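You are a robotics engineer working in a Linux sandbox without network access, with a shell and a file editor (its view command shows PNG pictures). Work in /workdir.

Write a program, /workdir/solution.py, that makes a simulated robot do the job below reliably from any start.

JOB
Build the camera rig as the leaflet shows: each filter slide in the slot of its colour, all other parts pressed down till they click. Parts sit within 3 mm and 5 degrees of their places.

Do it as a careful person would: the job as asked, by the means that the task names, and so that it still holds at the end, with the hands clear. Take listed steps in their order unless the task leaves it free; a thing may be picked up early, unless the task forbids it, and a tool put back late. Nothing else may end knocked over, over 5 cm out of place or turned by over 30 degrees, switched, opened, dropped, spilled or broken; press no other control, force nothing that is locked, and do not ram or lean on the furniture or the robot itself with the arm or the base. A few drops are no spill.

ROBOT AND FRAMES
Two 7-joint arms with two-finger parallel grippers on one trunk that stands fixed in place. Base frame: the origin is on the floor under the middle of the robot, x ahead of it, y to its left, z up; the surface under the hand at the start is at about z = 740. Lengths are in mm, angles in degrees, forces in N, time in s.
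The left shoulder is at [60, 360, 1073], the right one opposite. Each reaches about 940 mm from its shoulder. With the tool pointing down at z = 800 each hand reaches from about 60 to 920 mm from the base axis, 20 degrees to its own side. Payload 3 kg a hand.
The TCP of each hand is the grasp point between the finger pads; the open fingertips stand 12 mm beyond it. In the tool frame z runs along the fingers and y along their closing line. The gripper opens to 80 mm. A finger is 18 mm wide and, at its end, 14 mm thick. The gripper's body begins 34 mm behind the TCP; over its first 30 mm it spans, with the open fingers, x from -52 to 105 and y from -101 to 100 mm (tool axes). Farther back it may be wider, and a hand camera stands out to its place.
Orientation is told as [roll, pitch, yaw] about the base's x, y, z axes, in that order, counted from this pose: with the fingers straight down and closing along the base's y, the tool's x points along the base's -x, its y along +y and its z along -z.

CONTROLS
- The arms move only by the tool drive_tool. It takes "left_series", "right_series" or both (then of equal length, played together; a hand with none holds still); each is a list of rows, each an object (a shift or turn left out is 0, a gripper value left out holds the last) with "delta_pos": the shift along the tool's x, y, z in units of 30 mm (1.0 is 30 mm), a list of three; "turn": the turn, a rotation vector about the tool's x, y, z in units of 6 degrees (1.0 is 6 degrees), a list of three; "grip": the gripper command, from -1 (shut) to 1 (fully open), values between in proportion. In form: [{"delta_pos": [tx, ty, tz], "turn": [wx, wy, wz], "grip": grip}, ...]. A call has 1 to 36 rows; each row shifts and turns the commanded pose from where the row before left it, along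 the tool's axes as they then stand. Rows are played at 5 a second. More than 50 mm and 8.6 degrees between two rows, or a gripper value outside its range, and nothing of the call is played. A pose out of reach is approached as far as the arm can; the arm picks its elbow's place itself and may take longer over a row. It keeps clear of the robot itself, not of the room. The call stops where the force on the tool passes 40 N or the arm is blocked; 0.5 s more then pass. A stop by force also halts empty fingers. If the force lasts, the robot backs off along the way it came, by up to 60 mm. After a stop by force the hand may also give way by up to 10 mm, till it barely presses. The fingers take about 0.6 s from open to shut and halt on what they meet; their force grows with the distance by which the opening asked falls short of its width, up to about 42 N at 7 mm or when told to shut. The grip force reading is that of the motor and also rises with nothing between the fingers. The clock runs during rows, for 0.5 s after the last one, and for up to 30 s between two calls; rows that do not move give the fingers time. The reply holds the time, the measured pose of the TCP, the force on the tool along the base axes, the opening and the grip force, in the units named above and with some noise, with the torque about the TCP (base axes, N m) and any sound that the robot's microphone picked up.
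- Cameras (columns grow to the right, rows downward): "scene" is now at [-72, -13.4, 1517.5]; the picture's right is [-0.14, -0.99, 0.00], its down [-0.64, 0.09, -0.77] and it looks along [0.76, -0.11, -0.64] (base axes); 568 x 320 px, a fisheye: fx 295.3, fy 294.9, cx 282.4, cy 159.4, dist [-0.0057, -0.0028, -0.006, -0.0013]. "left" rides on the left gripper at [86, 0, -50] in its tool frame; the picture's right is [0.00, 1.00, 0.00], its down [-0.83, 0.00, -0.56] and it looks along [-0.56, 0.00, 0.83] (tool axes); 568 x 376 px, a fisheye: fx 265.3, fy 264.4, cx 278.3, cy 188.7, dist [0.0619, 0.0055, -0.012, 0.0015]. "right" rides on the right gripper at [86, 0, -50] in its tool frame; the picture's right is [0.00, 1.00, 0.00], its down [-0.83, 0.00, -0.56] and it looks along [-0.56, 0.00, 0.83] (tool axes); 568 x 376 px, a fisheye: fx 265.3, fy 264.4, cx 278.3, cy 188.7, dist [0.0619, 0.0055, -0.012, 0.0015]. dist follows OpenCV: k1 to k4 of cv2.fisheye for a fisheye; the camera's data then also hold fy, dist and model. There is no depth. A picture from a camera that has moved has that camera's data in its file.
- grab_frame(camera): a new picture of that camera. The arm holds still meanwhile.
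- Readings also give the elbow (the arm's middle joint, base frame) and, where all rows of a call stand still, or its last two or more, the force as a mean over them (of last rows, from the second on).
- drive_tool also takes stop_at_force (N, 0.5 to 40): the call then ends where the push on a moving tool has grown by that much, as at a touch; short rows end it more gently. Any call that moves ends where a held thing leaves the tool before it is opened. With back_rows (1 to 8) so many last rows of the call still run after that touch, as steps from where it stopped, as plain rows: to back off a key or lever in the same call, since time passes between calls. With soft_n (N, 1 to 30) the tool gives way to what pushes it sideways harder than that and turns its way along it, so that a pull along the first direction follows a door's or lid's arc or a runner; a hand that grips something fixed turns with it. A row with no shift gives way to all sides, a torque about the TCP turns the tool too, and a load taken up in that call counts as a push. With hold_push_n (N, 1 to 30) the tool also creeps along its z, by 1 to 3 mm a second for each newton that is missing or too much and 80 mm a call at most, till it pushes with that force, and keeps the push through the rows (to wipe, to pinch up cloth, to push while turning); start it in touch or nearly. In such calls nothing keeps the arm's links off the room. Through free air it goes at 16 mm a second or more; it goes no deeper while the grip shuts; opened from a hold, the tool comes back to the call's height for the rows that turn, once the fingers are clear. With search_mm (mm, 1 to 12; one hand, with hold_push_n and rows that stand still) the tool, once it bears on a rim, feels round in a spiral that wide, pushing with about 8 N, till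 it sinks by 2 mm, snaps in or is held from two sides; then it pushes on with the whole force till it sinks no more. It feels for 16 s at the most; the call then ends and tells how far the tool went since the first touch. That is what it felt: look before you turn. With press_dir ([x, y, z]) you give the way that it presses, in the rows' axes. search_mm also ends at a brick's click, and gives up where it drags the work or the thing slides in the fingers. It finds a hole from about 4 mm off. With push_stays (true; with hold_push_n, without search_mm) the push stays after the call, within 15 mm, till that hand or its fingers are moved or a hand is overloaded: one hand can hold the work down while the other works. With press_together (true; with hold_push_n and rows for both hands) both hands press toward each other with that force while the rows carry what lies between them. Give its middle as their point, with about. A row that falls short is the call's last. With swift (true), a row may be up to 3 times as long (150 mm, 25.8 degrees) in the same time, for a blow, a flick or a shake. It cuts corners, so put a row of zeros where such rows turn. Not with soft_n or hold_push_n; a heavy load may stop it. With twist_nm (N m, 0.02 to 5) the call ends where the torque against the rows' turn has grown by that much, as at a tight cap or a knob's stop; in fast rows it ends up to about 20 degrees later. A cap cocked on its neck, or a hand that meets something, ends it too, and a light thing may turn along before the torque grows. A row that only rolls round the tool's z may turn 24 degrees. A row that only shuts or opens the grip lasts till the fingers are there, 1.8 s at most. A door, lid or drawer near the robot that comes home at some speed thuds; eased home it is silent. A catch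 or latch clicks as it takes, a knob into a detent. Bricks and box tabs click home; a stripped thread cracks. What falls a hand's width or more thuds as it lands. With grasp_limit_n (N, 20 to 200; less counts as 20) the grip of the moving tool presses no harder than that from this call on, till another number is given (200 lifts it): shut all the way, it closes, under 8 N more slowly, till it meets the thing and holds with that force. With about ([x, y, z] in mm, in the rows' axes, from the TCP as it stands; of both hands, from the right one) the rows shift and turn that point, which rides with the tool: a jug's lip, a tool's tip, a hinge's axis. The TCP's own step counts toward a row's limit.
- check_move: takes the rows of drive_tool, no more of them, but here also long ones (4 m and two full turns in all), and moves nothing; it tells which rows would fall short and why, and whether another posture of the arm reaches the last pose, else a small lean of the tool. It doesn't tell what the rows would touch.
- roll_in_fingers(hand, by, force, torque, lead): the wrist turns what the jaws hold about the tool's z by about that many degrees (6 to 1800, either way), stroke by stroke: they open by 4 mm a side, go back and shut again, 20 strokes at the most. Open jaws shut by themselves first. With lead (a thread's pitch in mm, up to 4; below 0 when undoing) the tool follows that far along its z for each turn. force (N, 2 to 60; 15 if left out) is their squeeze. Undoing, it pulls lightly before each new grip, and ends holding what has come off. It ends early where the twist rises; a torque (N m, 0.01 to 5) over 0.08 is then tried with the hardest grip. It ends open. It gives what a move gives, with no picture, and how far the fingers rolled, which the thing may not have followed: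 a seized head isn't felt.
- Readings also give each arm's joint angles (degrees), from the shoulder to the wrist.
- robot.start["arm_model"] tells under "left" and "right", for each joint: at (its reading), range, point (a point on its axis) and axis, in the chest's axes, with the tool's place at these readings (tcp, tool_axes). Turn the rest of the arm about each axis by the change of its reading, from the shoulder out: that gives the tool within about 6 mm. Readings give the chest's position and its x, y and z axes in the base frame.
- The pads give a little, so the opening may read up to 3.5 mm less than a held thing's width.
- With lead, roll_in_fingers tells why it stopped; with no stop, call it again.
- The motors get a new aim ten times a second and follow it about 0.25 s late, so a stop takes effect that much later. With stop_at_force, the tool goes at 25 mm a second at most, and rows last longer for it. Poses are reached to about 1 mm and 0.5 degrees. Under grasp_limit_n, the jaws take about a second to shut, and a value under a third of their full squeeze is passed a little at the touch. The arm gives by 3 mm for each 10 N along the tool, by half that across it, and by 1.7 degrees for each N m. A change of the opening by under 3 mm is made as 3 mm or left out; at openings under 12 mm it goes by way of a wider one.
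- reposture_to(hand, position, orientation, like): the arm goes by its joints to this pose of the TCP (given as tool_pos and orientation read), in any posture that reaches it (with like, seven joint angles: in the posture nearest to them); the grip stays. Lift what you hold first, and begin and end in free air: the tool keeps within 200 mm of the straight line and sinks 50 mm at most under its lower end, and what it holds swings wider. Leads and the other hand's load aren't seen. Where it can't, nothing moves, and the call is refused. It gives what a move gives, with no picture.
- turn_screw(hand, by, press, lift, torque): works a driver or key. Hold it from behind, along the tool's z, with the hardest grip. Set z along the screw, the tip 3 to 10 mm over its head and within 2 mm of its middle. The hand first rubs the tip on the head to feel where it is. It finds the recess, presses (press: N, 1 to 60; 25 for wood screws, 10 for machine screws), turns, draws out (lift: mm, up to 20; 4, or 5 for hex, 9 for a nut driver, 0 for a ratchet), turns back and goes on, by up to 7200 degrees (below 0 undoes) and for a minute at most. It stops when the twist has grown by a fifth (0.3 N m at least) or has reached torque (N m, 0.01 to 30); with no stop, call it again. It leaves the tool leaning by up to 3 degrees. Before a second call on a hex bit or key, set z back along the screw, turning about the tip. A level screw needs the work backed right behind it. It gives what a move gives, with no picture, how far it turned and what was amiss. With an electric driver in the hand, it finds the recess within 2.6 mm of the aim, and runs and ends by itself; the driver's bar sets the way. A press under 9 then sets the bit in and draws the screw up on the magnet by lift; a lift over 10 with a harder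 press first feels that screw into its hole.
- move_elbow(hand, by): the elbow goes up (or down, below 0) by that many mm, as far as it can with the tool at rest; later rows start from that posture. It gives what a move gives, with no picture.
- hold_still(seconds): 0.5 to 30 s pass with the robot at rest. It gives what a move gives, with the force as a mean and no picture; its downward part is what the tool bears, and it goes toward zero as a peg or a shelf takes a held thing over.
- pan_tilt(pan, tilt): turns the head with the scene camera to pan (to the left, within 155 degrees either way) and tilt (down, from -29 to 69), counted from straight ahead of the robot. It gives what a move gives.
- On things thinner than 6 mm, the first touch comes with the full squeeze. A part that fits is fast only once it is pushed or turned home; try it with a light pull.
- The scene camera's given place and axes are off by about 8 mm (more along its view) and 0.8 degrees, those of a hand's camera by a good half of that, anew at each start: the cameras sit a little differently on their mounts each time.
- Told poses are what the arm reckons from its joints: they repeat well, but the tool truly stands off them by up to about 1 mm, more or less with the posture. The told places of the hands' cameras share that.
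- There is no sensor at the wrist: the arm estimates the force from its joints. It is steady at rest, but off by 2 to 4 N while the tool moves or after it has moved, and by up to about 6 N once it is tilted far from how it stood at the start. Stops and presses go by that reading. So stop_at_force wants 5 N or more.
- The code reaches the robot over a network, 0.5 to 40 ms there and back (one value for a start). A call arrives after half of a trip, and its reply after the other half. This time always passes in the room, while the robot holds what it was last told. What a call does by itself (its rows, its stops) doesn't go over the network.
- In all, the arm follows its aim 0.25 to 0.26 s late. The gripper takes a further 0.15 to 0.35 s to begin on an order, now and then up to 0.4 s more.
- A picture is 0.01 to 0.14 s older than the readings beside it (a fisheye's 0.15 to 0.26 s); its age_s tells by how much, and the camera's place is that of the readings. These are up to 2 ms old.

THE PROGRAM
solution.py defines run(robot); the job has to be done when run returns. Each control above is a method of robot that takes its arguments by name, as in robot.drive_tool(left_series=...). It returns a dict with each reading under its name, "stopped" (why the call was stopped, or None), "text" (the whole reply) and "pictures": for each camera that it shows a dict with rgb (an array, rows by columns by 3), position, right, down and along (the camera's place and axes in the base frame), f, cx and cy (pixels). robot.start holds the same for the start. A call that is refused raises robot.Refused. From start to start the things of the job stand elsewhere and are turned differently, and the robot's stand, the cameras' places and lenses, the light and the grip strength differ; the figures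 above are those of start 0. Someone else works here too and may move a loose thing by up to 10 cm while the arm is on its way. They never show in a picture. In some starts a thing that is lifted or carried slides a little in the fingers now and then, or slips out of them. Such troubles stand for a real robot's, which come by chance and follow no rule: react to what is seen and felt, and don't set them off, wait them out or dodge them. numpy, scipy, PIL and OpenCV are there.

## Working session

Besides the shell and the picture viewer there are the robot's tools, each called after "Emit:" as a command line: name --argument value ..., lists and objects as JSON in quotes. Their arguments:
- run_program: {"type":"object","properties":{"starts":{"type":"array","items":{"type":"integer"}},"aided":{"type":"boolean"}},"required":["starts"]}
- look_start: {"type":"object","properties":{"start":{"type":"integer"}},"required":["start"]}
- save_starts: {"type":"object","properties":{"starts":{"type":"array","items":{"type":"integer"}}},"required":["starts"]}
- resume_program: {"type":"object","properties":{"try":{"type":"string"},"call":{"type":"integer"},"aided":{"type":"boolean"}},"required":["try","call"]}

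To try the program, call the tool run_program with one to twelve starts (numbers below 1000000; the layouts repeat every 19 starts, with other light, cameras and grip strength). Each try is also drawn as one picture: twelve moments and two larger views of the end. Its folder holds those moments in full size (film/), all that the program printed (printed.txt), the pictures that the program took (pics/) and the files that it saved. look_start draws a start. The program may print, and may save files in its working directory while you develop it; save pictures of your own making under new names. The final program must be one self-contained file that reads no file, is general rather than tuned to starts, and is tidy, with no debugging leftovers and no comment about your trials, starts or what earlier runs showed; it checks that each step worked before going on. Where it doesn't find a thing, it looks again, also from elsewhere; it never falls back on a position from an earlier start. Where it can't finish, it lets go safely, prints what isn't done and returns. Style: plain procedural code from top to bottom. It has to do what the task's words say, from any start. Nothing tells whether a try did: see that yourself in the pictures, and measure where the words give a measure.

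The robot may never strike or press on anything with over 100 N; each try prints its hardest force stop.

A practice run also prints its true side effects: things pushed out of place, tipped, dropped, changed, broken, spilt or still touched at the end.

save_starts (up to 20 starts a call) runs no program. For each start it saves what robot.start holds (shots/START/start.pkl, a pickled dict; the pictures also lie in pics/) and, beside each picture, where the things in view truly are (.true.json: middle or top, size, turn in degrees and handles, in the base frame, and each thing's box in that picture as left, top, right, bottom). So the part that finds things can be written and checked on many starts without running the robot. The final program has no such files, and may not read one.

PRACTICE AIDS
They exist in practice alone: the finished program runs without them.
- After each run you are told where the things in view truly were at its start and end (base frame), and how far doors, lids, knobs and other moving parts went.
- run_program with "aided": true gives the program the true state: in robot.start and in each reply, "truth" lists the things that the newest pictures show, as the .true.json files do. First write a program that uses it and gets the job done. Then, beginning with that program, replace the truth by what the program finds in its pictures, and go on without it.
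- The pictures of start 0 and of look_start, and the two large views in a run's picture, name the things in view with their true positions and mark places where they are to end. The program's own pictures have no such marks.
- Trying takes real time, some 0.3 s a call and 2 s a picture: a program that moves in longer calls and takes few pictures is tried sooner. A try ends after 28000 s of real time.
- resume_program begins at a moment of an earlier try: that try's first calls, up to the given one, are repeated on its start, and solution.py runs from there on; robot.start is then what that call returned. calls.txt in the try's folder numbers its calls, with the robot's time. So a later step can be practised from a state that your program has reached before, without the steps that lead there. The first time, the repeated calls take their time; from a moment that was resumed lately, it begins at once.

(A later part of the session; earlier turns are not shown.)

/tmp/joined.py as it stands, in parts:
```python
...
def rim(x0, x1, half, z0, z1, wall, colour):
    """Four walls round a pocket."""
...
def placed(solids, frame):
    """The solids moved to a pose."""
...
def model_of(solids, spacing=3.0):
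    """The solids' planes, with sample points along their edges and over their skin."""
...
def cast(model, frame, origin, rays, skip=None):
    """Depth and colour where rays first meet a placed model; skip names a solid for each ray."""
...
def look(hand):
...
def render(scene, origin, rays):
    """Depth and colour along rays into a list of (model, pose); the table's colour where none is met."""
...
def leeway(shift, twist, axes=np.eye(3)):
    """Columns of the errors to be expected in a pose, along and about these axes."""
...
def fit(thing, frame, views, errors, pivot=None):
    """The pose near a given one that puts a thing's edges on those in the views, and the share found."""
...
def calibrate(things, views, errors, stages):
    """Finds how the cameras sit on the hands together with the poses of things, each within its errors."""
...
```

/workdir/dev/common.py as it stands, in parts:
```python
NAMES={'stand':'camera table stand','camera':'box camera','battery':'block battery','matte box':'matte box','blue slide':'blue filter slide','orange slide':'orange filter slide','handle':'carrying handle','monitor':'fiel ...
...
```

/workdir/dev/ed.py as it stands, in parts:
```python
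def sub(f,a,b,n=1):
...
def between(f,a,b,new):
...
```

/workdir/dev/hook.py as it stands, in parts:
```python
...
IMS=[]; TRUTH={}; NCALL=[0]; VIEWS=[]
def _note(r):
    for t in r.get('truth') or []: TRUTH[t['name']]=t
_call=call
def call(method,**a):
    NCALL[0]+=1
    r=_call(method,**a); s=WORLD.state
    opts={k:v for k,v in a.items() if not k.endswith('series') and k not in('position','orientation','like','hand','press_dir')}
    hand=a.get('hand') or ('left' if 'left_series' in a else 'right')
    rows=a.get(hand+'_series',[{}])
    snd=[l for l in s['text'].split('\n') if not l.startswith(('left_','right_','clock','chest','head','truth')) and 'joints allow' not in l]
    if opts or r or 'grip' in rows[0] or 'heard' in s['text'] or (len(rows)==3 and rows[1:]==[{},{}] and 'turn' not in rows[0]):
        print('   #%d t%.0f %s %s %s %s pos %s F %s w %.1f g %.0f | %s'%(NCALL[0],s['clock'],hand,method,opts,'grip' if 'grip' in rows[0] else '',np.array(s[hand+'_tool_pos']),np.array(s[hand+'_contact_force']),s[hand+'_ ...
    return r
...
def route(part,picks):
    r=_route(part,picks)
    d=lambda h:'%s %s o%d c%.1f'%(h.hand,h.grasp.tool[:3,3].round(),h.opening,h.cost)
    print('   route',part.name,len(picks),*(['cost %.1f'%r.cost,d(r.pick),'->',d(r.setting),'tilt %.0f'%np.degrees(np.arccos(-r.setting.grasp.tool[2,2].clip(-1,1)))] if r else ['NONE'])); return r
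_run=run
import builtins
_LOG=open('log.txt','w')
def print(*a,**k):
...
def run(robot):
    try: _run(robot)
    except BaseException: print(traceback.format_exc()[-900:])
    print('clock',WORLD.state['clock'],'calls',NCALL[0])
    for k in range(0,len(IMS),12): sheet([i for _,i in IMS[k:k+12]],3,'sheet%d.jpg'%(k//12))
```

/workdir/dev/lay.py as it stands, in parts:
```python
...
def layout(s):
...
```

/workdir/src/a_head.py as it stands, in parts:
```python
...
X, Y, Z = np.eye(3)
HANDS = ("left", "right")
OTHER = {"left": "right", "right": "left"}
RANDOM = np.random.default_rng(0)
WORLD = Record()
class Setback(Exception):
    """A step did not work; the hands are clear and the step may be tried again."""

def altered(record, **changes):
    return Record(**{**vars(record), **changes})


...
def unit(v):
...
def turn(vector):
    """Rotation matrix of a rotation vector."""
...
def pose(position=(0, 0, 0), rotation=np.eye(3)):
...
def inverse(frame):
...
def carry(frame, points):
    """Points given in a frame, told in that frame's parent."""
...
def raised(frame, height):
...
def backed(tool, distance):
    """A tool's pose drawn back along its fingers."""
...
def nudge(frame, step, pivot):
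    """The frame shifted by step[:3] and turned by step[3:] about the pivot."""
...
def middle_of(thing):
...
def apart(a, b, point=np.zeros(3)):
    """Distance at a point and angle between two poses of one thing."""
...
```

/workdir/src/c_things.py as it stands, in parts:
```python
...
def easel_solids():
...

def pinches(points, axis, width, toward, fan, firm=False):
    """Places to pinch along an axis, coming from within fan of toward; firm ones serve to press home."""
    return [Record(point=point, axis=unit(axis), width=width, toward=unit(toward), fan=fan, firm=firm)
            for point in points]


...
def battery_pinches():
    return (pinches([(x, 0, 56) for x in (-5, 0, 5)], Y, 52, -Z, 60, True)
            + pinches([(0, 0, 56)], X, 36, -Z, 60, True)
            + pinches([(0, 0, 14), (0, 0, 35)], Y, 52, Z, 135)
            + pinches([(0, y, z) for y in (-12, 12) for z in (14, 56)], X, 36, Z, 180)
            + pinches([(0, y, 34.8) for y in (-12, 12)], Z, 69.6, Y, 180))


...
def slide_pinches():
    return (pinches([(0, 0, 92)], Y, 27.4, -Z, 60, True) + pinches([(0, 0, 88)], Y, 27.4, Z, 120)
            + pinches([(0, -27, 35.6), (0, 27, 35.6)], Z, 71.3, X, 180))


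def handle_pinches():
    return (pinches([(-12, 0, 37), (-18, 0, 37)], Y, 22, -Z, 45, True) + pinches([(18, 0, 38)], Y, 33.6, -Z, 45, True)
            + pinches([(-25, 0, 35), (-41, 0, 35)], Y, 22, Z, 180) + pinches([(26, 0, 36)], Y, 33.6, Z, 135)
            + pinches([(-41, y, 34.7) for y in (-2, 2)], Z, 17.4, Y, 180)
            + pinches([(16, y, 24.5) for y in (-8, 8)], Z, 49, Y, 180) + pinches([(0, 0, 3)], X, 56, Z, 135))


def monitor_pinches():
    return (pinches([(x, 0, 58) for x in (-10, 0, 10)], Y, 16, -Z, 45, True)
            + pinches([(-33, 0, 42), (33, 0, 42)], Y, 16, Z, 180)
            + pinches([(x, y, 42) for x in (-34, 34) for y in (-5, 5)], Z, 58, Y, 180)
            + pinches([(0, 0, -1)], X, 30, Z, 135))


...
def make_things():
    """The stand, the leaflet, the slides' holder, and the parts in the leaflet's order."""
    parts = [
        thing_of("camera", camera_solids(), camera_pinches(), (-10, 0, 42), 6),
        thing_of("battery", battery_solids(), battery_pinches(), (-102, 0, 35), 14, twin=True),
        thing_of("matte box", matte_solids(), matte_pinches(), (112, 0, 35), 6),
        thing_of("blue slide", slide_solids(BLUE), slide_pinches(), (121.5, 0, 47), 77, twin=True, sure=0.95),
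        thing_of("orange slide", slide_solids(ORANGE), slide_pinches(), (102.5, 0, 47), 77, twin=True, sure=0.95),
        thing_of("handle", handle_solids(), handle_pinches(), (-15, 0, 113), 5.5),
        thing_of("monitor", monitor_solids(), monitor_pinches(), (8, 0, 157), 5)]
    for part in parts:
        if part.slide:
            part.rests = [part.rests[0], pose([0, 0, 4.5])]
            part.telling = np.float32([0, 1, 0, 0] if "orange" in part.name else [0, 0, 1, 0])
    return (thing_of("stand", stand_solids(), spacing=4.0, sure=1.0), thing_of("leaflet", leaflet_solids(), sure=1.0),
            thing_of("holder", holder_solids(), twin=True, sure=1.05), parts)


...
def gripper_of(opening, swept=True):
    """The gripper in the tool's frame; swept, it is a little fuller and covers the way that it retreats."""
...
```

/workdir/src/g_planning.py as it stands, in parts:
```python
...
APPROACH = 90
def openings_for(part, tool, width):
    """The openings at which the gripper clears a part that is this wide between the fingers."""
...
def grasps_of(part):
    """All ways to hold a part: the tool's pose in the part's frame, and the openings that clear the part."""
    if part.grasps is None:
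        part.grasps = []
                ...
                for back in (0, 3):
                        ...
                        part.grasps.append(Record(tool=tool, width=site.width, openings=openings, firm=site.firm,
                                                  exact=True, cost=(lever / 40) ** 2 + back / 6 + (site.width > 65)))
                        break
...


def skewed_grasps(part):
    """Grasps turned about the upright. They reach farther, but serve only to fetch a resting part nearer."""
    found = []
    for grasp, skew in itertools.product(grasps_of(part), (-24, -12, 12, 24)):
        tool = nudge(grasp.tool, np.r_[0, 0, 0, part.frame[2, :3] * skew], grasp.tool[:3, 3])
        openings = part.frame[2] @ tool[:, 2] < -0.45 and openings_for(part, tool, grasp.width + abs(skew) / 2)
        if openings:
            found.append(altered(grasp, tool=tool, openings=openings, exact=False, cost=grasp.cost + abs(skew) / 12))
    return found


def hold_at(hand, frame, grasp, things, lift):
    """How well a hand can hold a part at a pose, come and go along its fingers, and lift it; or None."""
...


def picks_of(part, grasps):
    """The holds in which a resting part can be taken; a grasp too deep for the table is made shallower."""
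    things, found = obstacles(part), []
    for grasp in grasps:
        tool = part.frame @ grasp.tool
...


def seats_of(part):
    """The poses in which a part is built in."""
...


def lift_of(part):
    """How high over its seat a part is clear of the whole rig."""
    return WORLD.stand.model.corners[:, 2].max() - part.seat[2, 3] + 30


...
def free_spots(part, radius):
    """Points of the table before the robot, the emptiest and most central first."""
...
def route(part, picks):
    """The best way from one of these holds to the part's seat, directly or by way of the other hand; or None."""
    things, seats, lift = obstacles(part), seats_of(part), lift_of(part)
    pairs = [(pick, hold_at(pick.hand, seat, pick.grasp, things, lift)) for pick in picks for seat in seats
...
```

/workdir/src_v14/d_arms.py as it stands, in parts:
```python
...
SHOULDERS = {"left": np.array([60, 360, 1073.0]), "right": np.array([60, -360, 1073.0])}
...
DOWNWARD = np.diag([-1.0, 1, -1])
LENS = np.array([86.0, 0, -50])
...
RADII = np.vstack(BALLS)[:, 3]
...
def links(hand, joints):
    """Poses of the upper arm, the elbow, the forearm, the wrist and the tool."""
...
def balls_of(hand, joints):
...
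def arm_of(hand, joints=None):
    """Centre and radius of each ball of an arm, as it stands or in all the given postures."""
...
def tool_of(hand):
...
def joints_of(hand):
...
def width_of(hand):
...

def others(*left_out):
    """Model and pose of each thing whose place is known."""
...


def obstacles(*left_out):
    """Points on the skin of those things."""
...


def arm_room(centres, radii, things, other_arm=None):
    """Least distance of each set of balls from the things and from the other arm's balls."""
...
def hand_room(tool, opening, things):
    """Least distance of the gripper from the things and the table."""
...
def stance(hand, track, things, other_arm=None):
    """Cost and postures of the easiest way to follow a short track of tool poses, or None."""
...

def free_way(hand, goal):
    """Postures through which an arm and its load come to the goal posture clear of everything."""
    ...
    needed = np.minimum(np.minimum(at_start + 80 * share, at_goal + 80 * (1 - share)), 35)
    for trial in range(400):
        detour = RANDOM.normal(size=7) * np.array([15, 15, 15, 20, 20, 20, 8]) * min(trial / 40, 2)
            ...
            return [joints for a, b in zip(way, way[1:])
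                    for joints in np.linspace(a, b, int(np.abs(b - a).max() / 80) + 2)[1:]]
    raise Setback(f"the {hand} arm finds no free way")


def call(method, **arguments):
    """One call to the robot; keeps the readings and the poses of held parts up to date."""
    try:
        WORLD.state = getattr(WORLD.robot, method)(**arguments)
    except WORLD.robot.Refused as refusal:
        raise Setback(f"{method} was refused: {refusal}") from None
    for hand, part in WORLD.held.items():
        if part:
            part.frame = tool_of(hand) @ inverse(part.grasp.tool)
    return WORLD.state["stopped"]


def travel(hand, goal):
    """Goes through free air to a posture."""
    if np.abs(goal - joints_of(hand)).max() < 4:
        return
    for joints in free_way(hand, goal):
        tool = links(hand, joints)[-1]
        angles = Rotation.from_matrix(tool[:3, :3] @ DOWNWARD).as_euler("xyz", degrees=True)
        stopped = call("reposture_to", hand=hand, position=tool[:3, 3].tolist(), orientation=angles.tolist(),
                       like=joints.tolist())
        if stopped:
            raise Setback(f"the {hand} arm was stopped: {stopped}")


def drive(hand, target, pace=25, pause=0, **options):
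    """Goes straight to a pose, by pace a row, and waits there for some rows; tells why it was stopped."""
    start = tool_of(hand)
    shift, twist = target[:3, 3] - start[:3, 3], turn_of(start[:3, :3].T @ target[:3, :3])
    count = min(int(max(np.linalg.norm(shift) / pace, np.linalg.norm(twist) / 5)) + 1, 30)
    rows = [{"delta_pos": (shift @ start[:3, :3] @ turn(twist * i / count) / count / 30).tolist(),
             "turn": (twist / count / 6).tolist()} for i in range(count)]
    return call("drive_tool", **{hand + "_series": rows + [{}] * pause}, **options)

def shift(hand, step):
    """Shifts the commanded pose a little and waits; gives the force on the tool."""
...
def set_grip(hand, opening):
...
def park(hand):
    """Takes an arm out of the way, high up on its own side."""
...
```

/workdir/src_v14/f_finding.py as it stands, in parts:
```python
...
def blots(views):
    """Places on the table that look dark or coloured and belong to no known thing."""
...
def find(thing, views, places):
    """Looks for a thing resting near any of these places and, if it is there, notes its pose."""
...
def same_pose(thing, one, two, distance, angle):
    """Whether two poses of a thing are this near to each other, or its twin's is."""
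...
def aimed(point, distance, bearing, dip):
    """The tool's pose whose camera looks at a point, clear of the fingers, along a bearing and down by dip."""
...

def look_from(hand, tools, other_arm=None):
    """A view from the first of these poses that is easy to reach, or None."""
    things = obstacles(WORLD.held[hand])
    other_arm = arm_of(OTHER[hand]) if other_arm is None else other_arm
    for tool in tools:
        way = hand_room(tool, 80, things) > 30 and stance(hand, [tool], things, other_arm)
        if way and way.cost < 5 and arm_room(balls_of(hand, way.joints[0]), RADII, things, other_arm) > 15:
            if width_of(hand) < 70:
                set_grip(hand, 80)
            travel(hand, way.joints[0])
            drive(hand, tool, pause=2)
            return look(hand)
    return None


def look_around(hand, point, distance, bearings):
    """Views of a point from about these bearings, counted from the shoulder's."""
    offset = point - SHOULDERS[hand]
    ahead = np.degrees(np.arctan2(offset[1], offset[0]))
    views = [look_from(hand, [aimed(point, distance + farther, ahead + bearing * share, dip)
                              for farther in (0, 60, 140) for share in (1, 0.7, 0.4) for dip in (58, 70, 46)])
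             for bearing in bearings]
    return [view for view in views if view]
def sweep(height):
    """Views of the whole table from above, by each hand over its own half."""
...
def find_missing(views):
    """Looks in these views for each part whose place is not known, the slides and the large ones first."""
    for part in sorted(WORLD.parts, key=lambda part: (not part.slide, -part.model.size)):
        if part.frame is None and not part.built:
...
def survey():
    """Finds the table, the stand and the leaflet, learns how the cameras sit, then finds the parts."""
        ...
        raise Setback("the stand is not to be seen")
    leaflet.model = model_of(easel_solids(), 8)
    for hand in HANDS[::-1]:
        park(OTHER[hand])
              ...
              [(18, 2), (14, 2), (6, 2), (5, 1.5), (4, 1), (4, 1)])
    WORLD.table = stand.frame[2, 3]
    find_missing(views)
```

```bash
cd /workdir && export OMP_NUM_THREADS=1 OPENBLAS_NUM_THREADS=1 && cat > /tmp/e2.py <<'E'
exec(open('/workdir/dev/ed.py').read())
# ---- things
sub('c_things.py','''def pinches(points, axis, width, toward, fan, firm=False):''','''def pinches(points, axis, width, toward, fan, firm=False, cost=0):''')
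sub('c_things.py','''fan=fan, firm=firm)''','''fan=fan, firm=firm, cost=cost)''')
sub('c_things.py','''Z, 69.6, Y, 180))''','''Z, 69.6, Y, 180, cost=2))''')
sub('c_things.py','''Z, 71.3, X, 180))''','''Z, 71.3, X, 180, cost=1))''')
sub('c_things.py','''pinches([(0, 0, 3)], X, 56, Z, 135))''','''pinches([(0, 0, 3)], X, 56, Z, 135, cost=1.5))''')
sub('c_things.py','''pinches([(0, 0, -1)], X, 30, Z, 135))''','''pinches([(0, 0, -1)], X, 30, Z, 135, cost=2))''')
sub('c_things.py','''    for part in parts:
        if part.slide:''','''    for index, part in enumerate(parts):
        part.earlier = parts[:index]
        if part.slide:''')
# ---- arms
between('d_arms.py','def obstacles','def arm_room','''def skin_of(scene):
    return cKDTree(np.vstack([[-1000 * Z]] + [carry(frame, model.skin) for model, frame in scene]))


def obstacles(*left_out):
    """Points on the skin of those things."""
    return skin_of(others(*left_out))


def obstacles_in_turn(part):
    """The obstacles as they stand when this part's turn has come."""
    return skin_of(others(part, *part.earlier)
                   + [(one.model, WORLD.stand.frame @ one.seat) for one in part.earlier if not one.built])


''')
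sub('d_arms.py','def free_way(hand, goal):','def free_way(hand, goal, first_trial):')
sub('d_arms.py','for trial in range(400):','for trial in range(first_trial, 400):')
sub('d_arms.py','.max() / 80) + 2)[1:]]','.max() / 55) + 2)[1:]]')
between('d_arms.py','def call(','def drive(','''def call(method, **arguments):
    """One call to the robot; notes readings, clicks and where held parts are, and tells why it was stopped."""
    WORLD.state = getattr(WORLD.robot, method)(**arguments)
    WORLD.clicks += any(line.startswith("heard") and ("snap" in line or "click" in line)
                        for line in WORLD.state["text"].splitlines())
    for hand, part in WORLD.held.items():
        if part and width_of(hand) < 0.5:
            WORLD.held[hand], part.frame = None, None
            raise Setback(f"the {part.name} has left the fingers")
        if part:
            part.frame = tool_of(hand) @ inverse(part.grasp.tool)
    return WORLD.state["stopped"]


def travel(hand, goal):
    """Goes through free air to a posture; by a wider way if the robot refuses one."""
    for first_trial in (0, 20, 40, 60):
        if np.abs(goal - joints_of(hand)).max() < 4:
            return
        try:
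            for joints in free_way(hand, goal, first_trial):
                tool = links(hand, joints)[-1]
                angles = Rotation.from_matrix(tool[:3, :3] @ DOWNWARD).as_euler("xyz", degrees=True)
                if call("reposture_to", hand=hand, position=tool[:3, 3].tolist(), orientation=angles.tolist(),
                        like=joints.tolist()):
                    raise Setback(f"the {hand} arm was stopped on its way")
            return
        except WORLD.robot.Refused:
            continue
    raise NoWay(f"the {hand} arm is refused its way")


''')
sub('d_arms.py','raise Setback(f"the {hand} arm finds no free way")','raise NoWay(f"the {hand} arm finds no free way")')
sub('a_head.py','''def altered(''','''class NoWay(Setback):
    """An arm cannot get to a posture."""


def altered(''')
# ---- finding
between('f_finding.py','def look_from','def look_around','''def look_from(hand, tools, other_arm=None):
    """A view from the first of these poses that an empty hand reaches easily, or None."""
    things, refusals = obstacles(), 0
    other_arm = arm_of(OTHER[hand]) if other_arm is None else other_arm
    for tool in tools:
        if WORLD.held[hand] or refusals == 6:
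            break
        way = hand_room(tool, 80, things) > 30 and stance(hand, [tool], things, other_arm)
        if way and way.cost < 5 and arm_room(balls_of(hand, way.joints[0]), RADII, things, other_arm) > 25:
            try:
                travel(hand, way.joints[0])
            except NoWay:
                refusals += 1
                continue
            if width_of(hand) < 70:
                set_grip(hand, 80)
            drive(hand, tool, pause=2)
            return look(hand)
    return None


''')
sub('f_finding.py','''    """Looks in these views for each part whose place is not known, the slides and the large ones first."""
''','''    """Looks in these views for each thing whose place is not known: the stand, the slides, the large ones."""
    if WORLD.stand.frame is None:
        find(WORLD.stand, views, blots(views))
''')
sub('f_finding.py','''    leaflet.model = model_of(easel_solids(), 8)
''','''    prints, leaflet.model = leaflet.model, model_of(easel_solids(), 8)
''')
sub('f_finding.py','''    WORLD.table = stand.frame[2, 3]
''','''    WORLD.table = stand.frame[2, 3]
    if leaflet.frame is not None:
        leaflet.frame = fit(altered(leaflet, model=prints), leaflet.frame, views, leeway([5, 5, 2], [0.5, 0.5, 1]))[0]
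''')
# ---- planning
sub('g_planning.py','''cost=(lever / 40) ** 2 + back / 6 + (site.width > 65)))''','''cost=site.cost + (lever / 40) ** 2 + back / 6))''')
between('g_planning.py','def skewed_grasps','def hold_at','''def skewed_grasps(part):
    """Grasps turned about the upright. They reach farther, but serve only to fetch a resting part nearer."""
    found = []
    for grasp, skew in itertools.product(grasps_of(part), (-36, -24, -12, 12, 24, 36)):
        tool = nudge(grasp.tool, np.r_[0, 0, 0, part.frame[2, :3] * skew], grasp.tool[:3, 3])
        openings = part.frame[2] @ tool[:, 2] < -0.45 and openings_for(part, tool, grasp.width + abs(skew) / 2)
        if openings:
            found.append(altered(grasp, tool=tool, openings=openings, exact=False, cost=grasp.cost + 1 + abs(skew) / 18))
    return found


''')
sub('g_planning.py','''def picks_of(part, grasps):''','''def picks_of(part, grasps, things):''')
sub('g_planning.py','''    things, found = obstacles(part), []
    for grasp in grasps:''','''    found = []
    for grasp in grasps:''')
sub('g_planning.py','''def seats_of(part):''','''def picks_in_turn(part):
    return picks_of(part, grasps_of(part), obstacles_in_turn(part))


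def drags_of(part):
    """Ways to draw a low part nearer with the shut fingertips set on its top, the best first."""
    heart, things, found = carry(part.frame, part.heart), obstacles(part), []
    top = heart + Z * (100 - cast(part.model, part.frame, heart + 100 * Z, -Z[None])[0][0]) * [0, 0, 1]
    if not 5 < top[2] - WORLD.table < 45:
        return []
    skin = carry(part.frame, part.model.skin)
    for hand, lean, turned, length in itertools.product(HANDS, (20, 30, 38, 46), range(-60, 61, 20), (50, 80, 110)):
        offset = heart - SHOULDERS[hand]
        ahead = turn(Z * np.degrees(np.arctan2(offset[1], offset[0])))
        tool = pose(top, ahead @ turn(-Y * lean) @ turn(Z * 180) @ DOWNWARD) @ pose([9, 0, -12])
        pull = -length * turn(Z * turned) @ ahead @ X
        way = stance(hand, [raised(tool, 40), tool, pose(pull) @ tool], things)
        if way:
            room = min(min(things.query(skin + share * pull)[0].min(), hand_room(pose(share * pull) @ tool, 0, things))
                       for share in (0.25, 0.5, 0.75, 1))
            gain = length * np.cos(np.radians(turned))
            if room > 6:
                found.append(Record(hand=hand, tool=tool, pull=pull, joints=way.joints,
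                                    cost=way.cost + 30 / room - gain / 40))
    return sorted(found, key=lambda drag: drag.cost)


def seats_of(part):''')
sub('g_planning.py','''    return WORLD.stand.model.corners[:, 2].max() - part.seat[2, 3] + 30
''','''    return max([49] + [one.seat[2, 3] + one.model.corners[:, 2].max() for one in part.earlier]) - part.seat[2, 3] + 30
''')
sub('g_planning.py','''things, seats, lift = obstacles(part), seats_of(part), lift_of(part)''','''things, seats, lift = obstacles_in_turn(part), seats_of(part), lift_of(part)''')
open('/workdir/src/g_planning.py','a').write('''

def resting_place(part, hand):
    """The hold in which to put a held part on a free spot, so that it lies well for the rig; or None."""
    things, holds = obstacles(part), []
    for (spot, room), rest, yaw in itertools.product(free_spots(part, 130)[:24:2], part.rests, range(0, 360, 30)):
        frame = pose(spot + 3 * Z, turn(Z * yaw)) @ rest
        tipping = np.degrees(np.arccos(min(frame[2, :3] @ part.frame[2, :3], 1)))
        if room > part.model.size + 10 and carry(rest, part.heart)[2] < 40 and (part.grasp.exact or tipping < 20):
            hold = hold_at(hand, frame, part.grasp, things, 60)
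            holds += [altered(hold, cost=hold.cost + tipping / 30 + 150 / room)] if hold else []
    best = None
    for hold in sorted(holds, key=lambda hold: hold.cost + RANDOM.uniform(0, 1.5))[:12]:
        held_at, part.frame = part.frame, raised(hold.frame, -3)
        plan = route(part, picks_in_turn(part))
        part.frame, hold.cost = held_at, hold.cost + (plan.cost if plan else 50)
        best = hold if best is None or hold.cost < best.cost else best
    return best
''')
E
python3 /tmp/e2.py; cat > src/h_actions.py <<'E'


# ---------------------------------------------------------------- handling

def holder_of(part):
    return next((hand for hand in HANDS if WORLD.held[hand] is part), None)


def place(thing, frame):
    """Notes a thing's pose and, if it is held, how it sits in the fingers."""
    thing.frame = frame
    if holder_of(thing):
        thing.grasp.tool = inverse(frame) @ tool_of(holder_of(thing))


def close_views(thing):
    """Two views of a thing from near by, taken by the nearest empty hand."""
    point = middle_of(thing)
    hand = min(HANDS, key=lambda hand: (bool(WORLD.held[hand]), np.linalg.norm(point - SHOULDERS[hand])))
    park(OTHER[hand])
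    return look_around(hand, point, 170 + thing.model.size, (-45, 45))


def locate(thing):
    """Looks closely at a resting thing and settles its pose; if it has gone, searches the table."""
    for _ in range(3):
        if thing.frame is None:
            find_missing(sweep(RANDOM.uniform(400, 480)))
        if thing.frame is not None:
            point, views = middle_of(thing), close_views(thing)
            thing.frame = None
            if find(thing, views, [point]) or find(thing, views, blots(views)):
                if np.linalg.norm(middle_of(thing) - point) < 60:
                    return
    raise Setback(f"the {thing.name} is not to be seen")


def track(thing, views, errors, pivot=None):
    """Refines a thing's pose, allowing for some multiples of the errors; tells whether it was still there."""
    fits = [(fit(thing, thing.frame, views, errors * wide, pivot), wide) for wide in (1, 3)]
    (frame, support), _ = max(fits, key=lambda entry: entry[0][1] - 0.03 * entry[1])
    if support > 0.26:
        place(thing, frame)
    return support > 0.26


def measure(hand, views):
    """Finds how the part sits in the fingers."""
    part, tool = WORLD.held[hand], tool_of(hand)
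    if not any(track(part, views, leeway([1.5 * wide, 0.8, 1.5 * wide], [0.6, 2 * wide, 0.6], tool[:3, :3]), tool[:3, 3])
               for wide in (1, 3)):
        part.grasp.exact = False
        raise Setback(f"the {part.name} cannot be made out in the fingers")


def close_in(part, hold, errors):
    """Comes along the fingers to a grasp, steering by pictures, and shuts the fingers on the part."""
    hand, grasp = hold.hand, hold.grasp
    for distance in (APPROACH, 40):
        drive(hand, backed(part.frame @ grasp.tool, distance), pause=2)
        if not track(part, [look(hand)], errors):
            drive(hand, backed(tool_of(hand), APPROACH - distance))
            raise Setback(f"the {part.name} is not where it was")
    for _ in range(2):
        drive(hand, part.frame @ grasp.tool, pace=5, stop_at_force=10)
        arrived = apart(tool_of(hand), part.frame @ grasp.tool)[0] < 3.5
        if arrived:
            set_grip(hand, 0)
            break
    if not (arrived and max(grasp.width - 5, 0.5) < width_of(hand) < grasp.width + (3 if grasp.exact else 15)):
        for one in grasps_of(part):
            one.cost += 1.5 * same_pose(part, one.tool, grasp.tool, 14, 10)
        let_go(hand, hold.opening)
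        raise Setback(f"the {hand} hand missed the {part.name}")
    part.grasp = altered(grasp, tool=inverse(part.frame) @ tool_of(hand), openings=[hold.opening])
    WORLD.held[hand], WORLD.held[OTHER[hand]] = part, None


def let_go(hand, opening):
    """Opens the fingers and draws them back."""
    WORLD.held[hand] = None
    set_grip(hand, opening)
    drive(hand, backed(tool_of(hand), 25), pace=8)
    drive(hand, backed(tool_of(hand), APPROACH - 25), pause=2)


def pick_up(part, hold):
    hand = hold.hand
    park(OTHER[hand])
    travel(hand, hold.joints[0])
    set_grip(hand, hold.opening)
    close_in(part, hold, leeway([2, 2, 0.7], [0.3, 0.3, 1.5]))
    drive(hand, raised(tool_of(hand), 25), pace=6)
    drive(hand, raised(tool_of(hand), 35), pace=12, pause=2)
    if part.grasp.exact:
        measure(hand, [look(hand)])


def touch_down(hand, limit):
    """Lowers a hand in small steps till it feels a support, by the limit at most."""
    rest = shift(hand, -2 * Z)
    for _ in range(limit // 2):
        if (shift(hand, -2 * Z) - rest)[2] > 4:
            break


def put_down(part):
    """Lays a held part on the table."""
    hand = holder_of(part)
    hold = resting_place(part, hand)
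    if not hold:
        raise Setback(f"there is no place to put the {part.name} down")
    park(OTHER[hand])
    travel(hand, hold.joints[2])
    drive(hand, raised(hold.frame @ part.grasp.tool, 8), pace=8, pause=1)
    touch_down(hand, 14)
    let_go(hand, hold.opening)


def draw_near(part, drag):
    """Sets the shut fingertips on a part and draws it over the table."""
    hand = drag.hand
    park(OTHER[hand])
    travel(hand, drag.joints[0])
    set_grip(hand, 0)
    drive(hand, raised(drag.tool, 9), pace=8, pause=1)
    touch_down(hand, 12)
    drive(hand, pose(drag.pull) @ tool_of(hand), pace=4, hold_push_n=7, press_dir=(-Z @ drag.tool[:3, :3]).tolist())
    drive(hand, raised(tool_of(hand), 60), pace=10)
    part.frame = pose(drag.pull) @ part.frame


def fetch(part):
    """Takes up, or draws nearer, a part from whose place no way leads to the rig."""
    picks = picks_of(part, grasps_of(part) + skewed_grasps(part), obstacles(part))
    drags = [] if picks and picks[0].cost < 6 else drags_of(part)
    if drags:
        draw_near(part, drags[0])
    elif picks:
        pick_up(part, picks[0])
    else:
        raise Setback(f"no hand gets at the {part.name}")


def hand_over(part, plan):
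    """Passes a part to the other hand."""
    giver, taker, opening = plan.pick.hand, plan.setting.hand, part.grasp.openings[0]
    park(taker)
    travel(giver, plan.meeting.give)
    drive(giver, plan.meeting.frame @ part.grasp.tool, pause=2)
    measure(giver, [look(giver)])
    travel(taker, plan.meeting.take)
    set_grip(taker, plan.setting.opening)
    close_in(part, plan.setting, leeway([2, 2, 2], [1.5, 1.5, 1.5]))
    let_go(giver, opening)
    park(giver)
    measure(taker, [look(taker)])


def watch_from_side(part, setting):
    """Brings the free hand to where it sees the seat across the holding hand's line of sight."""
    hand, tool = OTHER[setting.hand], setting.frame @ part.grasp.tool
    point = carry(setting.frame, Z * (part.depth + 20))
    points = carry(raised(setting.frame, part.depth + 10), part.model.skin[::9])
    scene = others(part) + [(gripper_of(round(part.grasp.width), False), raised(tool, part.depth + 10))]

    def worth(candidate):
        eye = carry(candidate, LENS)
        shown = render(scene, eye, unit(points - eye))[0] > np.linalg.norm(points - eye, axis=1)
        return shown.mean() * (0.5 + min(abs(unit(point - eye) @ tool[:3, 1]), 0.6)) / np.linalg.norm(point - eye)

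    tools = [aimed(point, distance, bearing, dip)
             for distance in (240, 300) for dip in (28, 42) for bearing in range(0, 360, 15)]
    return look_from(hand, sorted(tools, key=worth, reverse=True), arm_of(setting.hand, setting.joints))


def compare(part, views):
    """Measures the part and the rig in the same views; gives the seat that the part is nearest to."""
    stand, mounts = WORLD.stand, dict(WORLD.mounts)
    if not track(stand, views, leeway([1, 1, 0.5], [0.1, 0.1, 0.4])):
        WORLD.stand_moved = True
        raise Setback("the stand is not where it was")
    if holder_of(part):
        measure(holder_of(part), views)
    elif not track(part, views, leeway([1.5] * 3, [1] * 3)):
        raise Setback(f"the {part.name} is not on the rig")
    calibrate([stand, part], views, [leeway([0.7] * 3, [0.1] * 3)] * 2
              + [leeway([1, 1, 0.3], [0.1, 0.1, 0.4]), leeway([1.5] * 3, [1] * 3)], [(6, 2), (4, 1.3), (4, 1)])
    WORLD.mounts = mounts
    place(part, part.frame)
    return min(seats_of(part), key=lambda seat: apart(seat, part.frame)[1])


def press(hand, part, home):
    """Lowers a part into its socket in small steps and pushes it home; tells whether it went there."""
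    drive(hand, raised(home, part.depth + 5), pause=1)
    rest, clicks = shift(hand, -2 * Z), WORLD.clicks
    aim, load = tool_of(hand)[:3, 3], np.zeros(3)
    for _ in range(40):
        height = tool_of(hand)[2, 3] - home[2, 3]
        enough = 12 if height > 4 else 6 if part.slide else 33
        if WORLD.clicks > clicks or WORLD.state["stopped"] or load[2] > enough or height < -4:
            break
        step = load * [1, 1, 0] / 6 * (load[2] > 3) - Z * (5 if 8 < height < part.depth - 8 else 2)
        load, aim = shift(hand, step) - rest, aim + step
    print("   height", height, load)
    if not WORLD.state["stopped"]:
        shift(hand, tool_of(hand)[:3, 3] - aim)
    return abs(height) < 4 and (part.slide or WORLD.clicks > clicks or (shift(hand, 4 * Z) - rest)[2] < -9)


def set_in(part, setting):
    """Takes a held part to the rig and presses it into its socket, trying round the aim if it meets the rim."""
    hand, seat = setting.hand, setting.frame
    park(OTHER[hand])
    travel(hand, setting.joints[2])
    drive(hand, raised(seat @ part.grasp.tool, lift_of(part)), pause=2)
    hands = HANDS if watch_from_side(part, setting) else [hand]
    try:
        seat = compare(part, [look(one) for one in hands])
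        for x, y in ((0, 0), (0, 0), (1.3, 0), (-1.3, 0), (0, 1.3), (0, -1.3), (1.5, 1.5), (-1.5, -1.5), (1.5, -1.5), (-1.5, 1.5)):
            drive(hand, raised(seat @ part.grasp.tool, part.depth + 9), pace=8, pause=2)
            seat = compare(part, [look(one) for one in hands])
            if press(hand, part, seat @ pose([x, y, 0]) @ part.grasp.tool):
                break
        else:
            raise Setback(f"the {part.name} did not go home")
    except Setback:
        drive(hand, raised(tool_of(hand), seat[2, 3] + lift_of(part) + part.grasp.tool[2, 3] - tool_of(hand)[2, 3]), pace=8)
        raise
    let_go(hand, part.grasp.openings[0])
    if not (sits(part, [look(one) for one in hands]) or sits(part, close_views(part))):
        raise Setback(f"the {part.name} does not sit right")
    WORLD.stand.model = model_of(WORLD.stand.model.solids + placed(part.model.solids, part.seat), 4)
    part.built, part.frame = True, None


def sits(part, views):
    """Whether these views show a part at its place on the rig."""
    try:
        distance, angle = apart(compare(part, views), part.frame, part.model.middle)
    except Setback:
        return False
    print("off", part.name, np.array([distance, angle]), inverse(WORLD.stand.frame) @ part.frame[:, 3])
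    WORLD.stand_moved = False
    return distance < 3 and angle < 5
E
cat > src/i_run.py <<'E'


# ---------------------------------------------------------------- the job

def advance(part):
    """Takes the next step that brings a part nearer to its seat."""
    if WORLD.stand_moved:
        locate(WORLD.stand)
        WORLD.stand_moved = False
    hand = holder_of(part)
    if hand:
        held = Record(hand=hand, grasp=part.grasp, opening=part.grasp.openings[0], cost=0)
        plan = part.grasp.exact and route(part, [held])
        if not plan:
            put_down(part)
        elif plan.meeting:
            hand_over(part, plan)
        else:
            set_in(part, plan.setting)
    else:
        locate(part)
        plan = route(part, picks_in_turn(part))
        if plan:
            pick_up(part, plan.pick)
        else:
            fetch(part)


def bring_near(part):
    """Takes the next step that brings a part to where a hand gets at it when its turn comes."""
    if holder_of(part):
        put_down(part)
    else:
        locate(part)
        fetch(part)
    if not holder_of(part):
        locate(part)


def at_hand(part):
    return not holder_of(part) and part.frame is not None and bool(picks_in_turn(part))


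def persist(step, part, done, tries):
    """Repeats a step till the part's state is as wanted; tells whether it came to that."""
    for _ in range(tries):
        if done(part):
            return True
        try:
            step(part)
        except Setback as setback:
            print(f"{setback}; trying again")
    return done(part)


def free_hands():
    for part in filter(None, list(WORLD.held.values())):
        persist(put_down, part, lambda part: not holder_of(part), 3)


def prepare(robot):
    WORLD.robot, WORLD.state, WORLD.table, WORLD.clicks, WORLD.stand_moved = robot, robot.start, 740.0, 0, False
    WORLD.held, WORLD.mounts = dict.fromkeys(HANDS), {hand: np.zeros(6) for hand in HANDS}
    WORLD.stand, WORLD.leaflet, WORLD.holder, WORLD.parts = make_things()
    WORLD.things = [WORLD.stand, WORLD.leaflet, WORLD.holder, *WORLD.parts]


def run(robot):
    prepare(robot)
    survey()
    for part in WORLD.parts:
        persist(bring_near, part, at_hand, 6)
        free_hands()
    for part in WORLD.parts:
        if not persist(advance, part, lambda part: part.built, 20):
            break
    free_hands()
    for hand in HANDS:
        park(hand)
    left = [part.name for part in WORLD.parts if not part.built]
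    print("Not built in: " + ", ".join(left) if left else "The rig is built.")
E
cat > /tmp/t.py <<'E'
exec(open('/workdir/dev/lay.py').read())
d=lambda h:'%s %s tilt %2.0f o%d c%.1f e%.0f'%(h.hand[0],h.grasp.tool[:3,3].round(),np.degrees(np.arccos(-(h.frame@h.grasp.tool)[2,2].clip(-1,1))),h.opening,h.cost,h.joints[1,3])
for s,i in ((9,5),(13,6),(13,2),(10,1),(4,6),(3,5),(8,5),(12,1)):
    layout(s); p=WORLD.parts[i]; print(s,p.name,len(picks_in_turn(p)))
    t0=time.time(); P=picks_of(p,grasps_of(p)+skewed_grasps(p),obstacles(p)); print('  ',len(P),*[d(h) for h in P[:2]],time.time()-t0,sep=' | ')
    t0=time.time(); D=drags_of(p); print('  drags',len(D),*['%s c%.1f tilt %.0f e%.0f %s'%(h.hand,h.cost,np.degrees(np.arccos(-h.tool[2,2])),h.joints[1,3],h.pull) for h in D[:2]],time.time()-t0)
    if D: print(D[0].tool[:3].round(2).tolist())
    if P:
        h=P[0]; p.grasp=altered(h.grasp,openings=[h.opening]); t0=time.time(); r=resting_place(p,h.hand); print('  rest',r and (d(r),r.frame[:3,3]),time.time()-t0)
E
python3 /tmp/t.py
```

```text
9 handle 0
   | 0 | 0.3423938751220703
  drags 52 left c2.8 tilt 38 e55 [-49.49  98.24   0.  ] left c3.1 tilt 46 e59 [-80.1   75.39   0.  ] 0.701066255569458
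[[0.79, -0.06, 0.61, 930.12], [-0.04, -1.0, -0.04, 310.4], [0.62, -0.0, -0.79, 788.55]]
13 monitor 0
   | 0 | 0.6497793197631836
  drags 31 right c3.2 tilt 30 e60 [-47.49 -15.64   0.  ] right c3.3 tilt 30 e60 [-39.28 -30.94   0.  ] 1.298469066619873
[[0.82, 0.31, 0.47, 867.05], [0.27, -0.95, 0.16, -94.22], [0.5, -0.0, -0.87, 773.63]]
13 matte box 1
   | 18 | r [37.  2. 88.] tilt 45 o43 c8.4 e52 | r [38.  2. 88.] tilt 30 o43 c9.0 e38 | 2.369300127029419
  drags 0 0.0048487186431884766
  rest ('r [37.  2. 88.] tilt 45 o43 c17.4 e127', array([502.3 , 118.62, 761.5 ])) 28.148748874664307
10 battery 2
   | 1 | l [-6. 12. 35.] tilt 30 o80 c10.6 e35 | 0.6197066307067871
  drags 0 1.9817404747009277
  rest ('l [-6. 12. 35.] tilt 30 o80 c14.3 e129', array([525.2, 320. , 761. ])) 20.431981325149536
4 monitor 7
   | 17 | r [34.  8. 42.] tilt 16 o69 c6.7 e44 | r [34.  8. 42.] tilt 16 o69 c6.7 e45 | 0.389829158782959
  drags 32 right c1.9 tilt 30 e72 [-80.1 -75.4   0. ] right c2.0 tilt 30 e71 [-101.05  -43.45    0.  ] 1.2396080493927002
[[0.86, 0.06, 0.5, 879.79], [0.05, -1.0, 0.03, -313.19], [0.5, -0.0, -0.87, 773.63]]
  rest ('r [34.  8. 42.] tilt 16 o69 c15.8 e129', array([510.65,  17.7 , 756.42])) 14.328941583633423
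3 handle 3
   | 113 | l [16.  8. 24.] tilt  5 o60 c1.5 e108 | l [16.  8. 24.] tilt 10 o60 c1.6 e117 | 1.549037218093872
  drags 66 left c0.6 tilt 20 e119 [-70.54 -37.74   0.  ] left c0.6 tilt 20 e120 [-96.99 -51.9    0.  ] 3.3716890811920166
[[0.92, -0.21, 0.33, 670.61], [-0.19, -0.98, -0.07, 231.88], [0.34, -0.0, -0.94, 787.91]]
  rest ('l [16.  8. 24.] tilt  5 o60 c11.7 e145', array([457.16, 101.79, 759.37])) 17.549888610839844
8 handle 1
   | 37 | r [16.  8. 24.] tilt 20 o71 c2.0 e82 | r [16.  8. 24.] tilt  5 o71 c2.6 e68 | 0.866736650466919
  drags 31 right c1.4 tilt 20 e86 [ -15.94 -108.84    0.  ] right c1.6 tilt 30 e91 [ -15.94 -108.84    0.  ] 3.16504168510437
[[0.87, 0.37, 0.32, 769.98], [0.35, -0.93, 0.13, -77.95], [0.34, -0.0, -0.94, 787.91]]
  rest ('r [16.  8. 24.] tilt 20 o71 c11.8 e141', array([ 416.03, -112.82,  759.37])) 17.752249002456665
12 battery 2
   | 15 | l [ 0.  0. 14.] tilt 15 o74 c3.8 e46 | l [ 0.  0. 35.] tilt 15 o74 c4.8 e37 | 0.4302995204925537
  drags 0 0.8518266677856445
  rest ('l [ 0.  0. 14.] tilt 15 o74 c9.2 e112', array([710.14, 337.4 , 761.  ])) 15.78368854522705/tmp/joined.py:1183: RuntimeWarning: invalid value encountered in multiply
  top = heart + Z * (100 - cast(part.model, part.frame, heart + 100 * Z, -Z[None])[0][0]) * [0, 0, 1]
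```

```bash
cd /workdir && export OMP_NUM_THREADS=1 OPENBLAS_NUM_THREADS=1 && cat > /tmp/e3.py <<'E'
exec(open('/workdir/dev/ed.py').read())
between('g_planning.py','def drags_of','def seats_of','''def drags_of(part):
    """Ways to draw a low part nearer with the shut fingertips set on its top, the best first."""
    above = carry(part.frame, part.heart) * [1, 1, 0] + Z * (WORLD.table + 150)
    drop = cast(part.model, part.frame, above, -Z[None])[0][0]
    if not 105 < drop < 145:
        return []
    things, skin, found = obstacles(part), carry(part.frame, part.model.skin), []
    tips = {180: [-9, 0, 12], 90: [0, -14, 12], -90: [0, 14, 12]}
    for hand, lean, spin in itertools.product(HANDS, (20, 30, 38, 46), tips):
        ahead = turn(Z * bearing_of(hand, above))
        tool = pose(above - Z * drop, ahead @ turn(-Y * lean) @ turn(Z * spin) @ DOWNWARD) @ inverse(pose(tips[spin]))
        for turned, length in itertools.product(range(-60, 61, 20), (50, 80, 110)):
            pull = -length * turn(Z * turned) @ ahead @ X
            shifts = np.linspace(0, 1, 5)[:, None] * pull
            room = min(things.query(skin + shifts[1:, None])[0].min(),
                       *[hand_room(pose(step) @ tool, 0, things) for step in shifts])
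            way = room > 6 and stance(hand, [raised(tool, 40), tool, pose(pull) @ tool], things)
            if way:
                found.append(Record(hand=hand, tool=tool, pull=pull, joints=way.joints,
                                    cost=way.cost + 30 / room + pull @ ahead @ X / 40))
    return sorted(found, key=lambda drag: drag.cost)


''')
between('g_planning.py','''    best = None
    for hold in sorted(holds''',None,'''    holds.sort(key=lambda hold: hold.cost + RANDOM.uniform(0, 1.5))
    for hold in holds[:12]:
        held_at, part.frame = part.frame, raised(hold.frame, -3)
        plan = route(part, picks_in_turn(part))
        part.frame, hold.cost = held_at, hold.cost + (plan.cost if plan else 50)
        if plan and plan.cost < 12:
            return hold
    return min(holds[:12], key=lambda hold: hold.cost, default=None)
''')
sub('d_arms.py','''def others(''','''def bearing_of(hand, point):
    """The direction in which a point lies from a shoulder."""
    return np.degrees(np.arctan2(*(point - SHOULDERS[hand])[1::-1]))


def others(''')
sub('f_finding.py','''    offset = point - SHOULDERS[hand]
    ahead = np.degrees(np.arctan2(offset[1], offset[0]))
    views = [look_from(hand, [aimed(point, distance + farther, ahead + bearing * share, dip)''','''    views = [look_from(hand, [aimed(point, distance + farther, bearing_of(hand, point) + bearing * share, dip)''')
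E
python3 /tmp/e3.py; sed -i "s/if D: print(D\[0\].*/if D: print('  ',carry(D[0].tool,gripper_of(0).corners)[:,2].min(),carry(p.frame,p.model.corners)[:,2].max())/" /tmp/t.py; python3 /tmp/t.py
python3 - <<'E'
s=open('/workdir/dev/hook.py').read()
s=s.replace('''    for t in r.get('truth') or []: TRUTH[t['name']]=t
''','''    for t in r.get('truth') or []:
        o=TRUTH.get(t['name']); TRUTH[t['name']]=t
        mine=[NAMES[p.name] for p in WORLD.held.values() if p]
        if o and t['name'] not in mine and t['name'] not in WASHELD and (np.linalg.norm(np.subtract(o['centre'],t['centre']))>2.5 or abs(o['yaw']-t['yaw'])%358>2):
            print('   #%d MOVED'%NCALL[0],t['name'],o['centre'],o['yaw'],o['tilt'],'->',t['centre'],t['yaw'],t['tilt'])
        if t['name'] not in mine: WASHELD.discard(t['name'])
''')
s=s.replace("IMS=[];","WASHELD=set(); IMS=[];")
s=s.replace('''    r=_call(method,**a); s=WORLD.state
''','''    WASHELD.update(NAMES[p.name] for p in WORLD.held.values() if p)
    try: r=_call(method,**a); s=WORLD.state
    except WORLD.robot.Refused as e:
        print('   #%d REFUSED'%NCALL[0],e,a['hand'],joints_of(a['hand']),'->',np.array(a['like']),'other',joints_of(OTHER[a['hand']])); raise
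    except Setback:
        print('   #%d t%.0f LOST in %s'%(NCALL[0],WORLD.state['clock'],method),[tool_of(h)[:3,3] for h in HANDS],[l for l in WORLD.state['text'].split('\\n') if 'heard' in l]); raise
    if method=='reposture_to' and np.abs(joints_of(a['hand'])-a['like']).max()>8: print('   #%d POSTURE'%NCALL[0],joints_of(a['hand']),np.array(a['like']))
''')
s=s.replace("pos %s F %s w","pos %s F %s T %s w").replace("np.array(s[hand+'_contact_force']),","np.array(s[hand+'_contact_force']),np.array(s[hand+'_torque'])*100,")
s=s.replace("'tilt %.0f'%np.degrees(np.arccos(-r.setting.grasp.tool[2,2].clip(-1,1)))]","'tilt %.0f'%np.degrees(np.arccos(-r.setting.grasp.tool[2,2].clip(-1,1)))]")
s=s.replace("_run=run\n",'''def _named(f):
    def g(part,*a):
        print('   #%d t%.0f >> %s %s'%(NCALL[0],WORLD.state['clock'],f.__name__,part.name)); return f(part,*a)
    return g
for _n in 'pick_up put_down draw_near fetch hand_over set_in locate'.split(): globals()[_n]=_named(globals()[_n])
_run=run
''')
s=s.replace("print('clock',WORLD.state['clock'],'calls',NCALL[0])","print('clock',WORLD.state['clock'],'calls',NCALL[0],'cpu',time.process_time())")
open('/workdir/dev/hook.py','w').write(s)
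E
sh dev/mk.sh
```

```text
9 handle 0
   | 0 | 0.3703031539916992
  drags 79 left c2.5 tilt 30 e58 [-49.49  98.24   0.  ] left c2.6 tilt 30 e58 [-64.11 -47.85   0.  ] 2.0646989345550537
   754.8901623484983 776.8236752628065
13 monitor 0
   | 0 | 0.572681188583374
  drags 49 right c3.2 tilt 30 e60 [-47.49 -15.64   0.  ] right c3.3 tilt 30 e60 [-39.28 -30.94   0.  ] 6.6171581745147705
   758.7355041503906 766.4446874712942
13 matte box 1
   | 18 | r [37.  2. 88.] tilt 45 o43 c8.4 e52 | r [38.  2. 88.] tilt 30 o43 c9.0 e38 | 2.325350046157837
  drags 0 0.0003898143768310547
  rest ('r [37.  2. 88.] tilt 45 o43 c17.4 e127', array([502.3 , 118.62, 761.5 ])) 2.7208950519561768
10 battery 2
   | 1 | l [-6. 12. 35.] tilt 30 o80 c10.6 e35 | 0.698901891708374
  drags 0 4.035938739776611
  rest ('l [-6. 12. 35.] tilt 30 o80 c14.9 e137', array([449.86, 297.4 , 761.  ])) 3.162463665008545
4 monitor 7
   | 17 | r [34.  8. 42.] tilt 16 o69 c6.7 e44 | r [34.  8. 42.] tilt 16 o69 c6.7 e45 | 0.42639708518981934
  drags 18 right c2.5 tilt 20 e71 [-76.61  23.03   0.  ] right c2.6 tilt 20 e71 [-73.49 -31.6    0.  ] 4.400620698928833
   749.1589401372719 766.4446874712942
  rest ('r [34.  8. 42.] tilt 16 o69 c16.5 e119', array([404.6 , -40.  , 756.42])) 2.2019479274749756
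3 handle 3
   | 113 | l [16.  8. 24.] tilt  5 o60 c1.5 e108 | l [16.  8. 24.] tilt 10 o60 c1.6 e117 | 1.8850150108337402
  drags 109 left c0.6 tilt 20 e119 [-70.54 -37.74   0.  ] left c0.6 tilt 20 e120 [-96.99 -51.9    0.  ] 7.4996442794799805
   773.5529937744141 776.8236752628065
  rest ('l [16.  8. 24.] tilt  5 o60 c11.9 e145', array([445.76,  95.65, 759.37])) 2.149998903274536
8 handle 1
   | 37 | r [16.  8. 24.] tilt 20 o71 c2.0 e82 | r [16.  8. 24.] tilt  5 o71 c2.6 e68 | 0.8431940078735352
  drags 31 right c1.5 tilt 20 e86 [ -15.94 -108.84    0.  ] right c1.6 tilt 30 e91 [ -15.94 -108.84    0.  ] 5.711689472198486
   773.5529937744141 776.8236752628065
  rest ('r [16.  8. 24.] tilt 20 o71 c13.4 e104', array([456.03, 167.18, 759.37])) 2.1256256103515625
12 battery 2
   | 15 | l [ 0.  0. 14.] tilt 15 o74 c3.8 e46 | l [ 0.  0. 35.] tilt 15 o74 c4.8 e37 | 0.46669745445251465
  drags 31 left c0.1 tilt 30 e91 [-100.02   45.79    0.  ] left c0.1 tilt 20 e86 [-100.02   45.79    0.  ] 2.4972083568573
   757.137171625842 776.0
  rest ('l [ 0.  0. 14.] tilt 15 o74 c9.2 e112', array([710.14, 337.4 , 761.  ])) 1.4008238315582275
```

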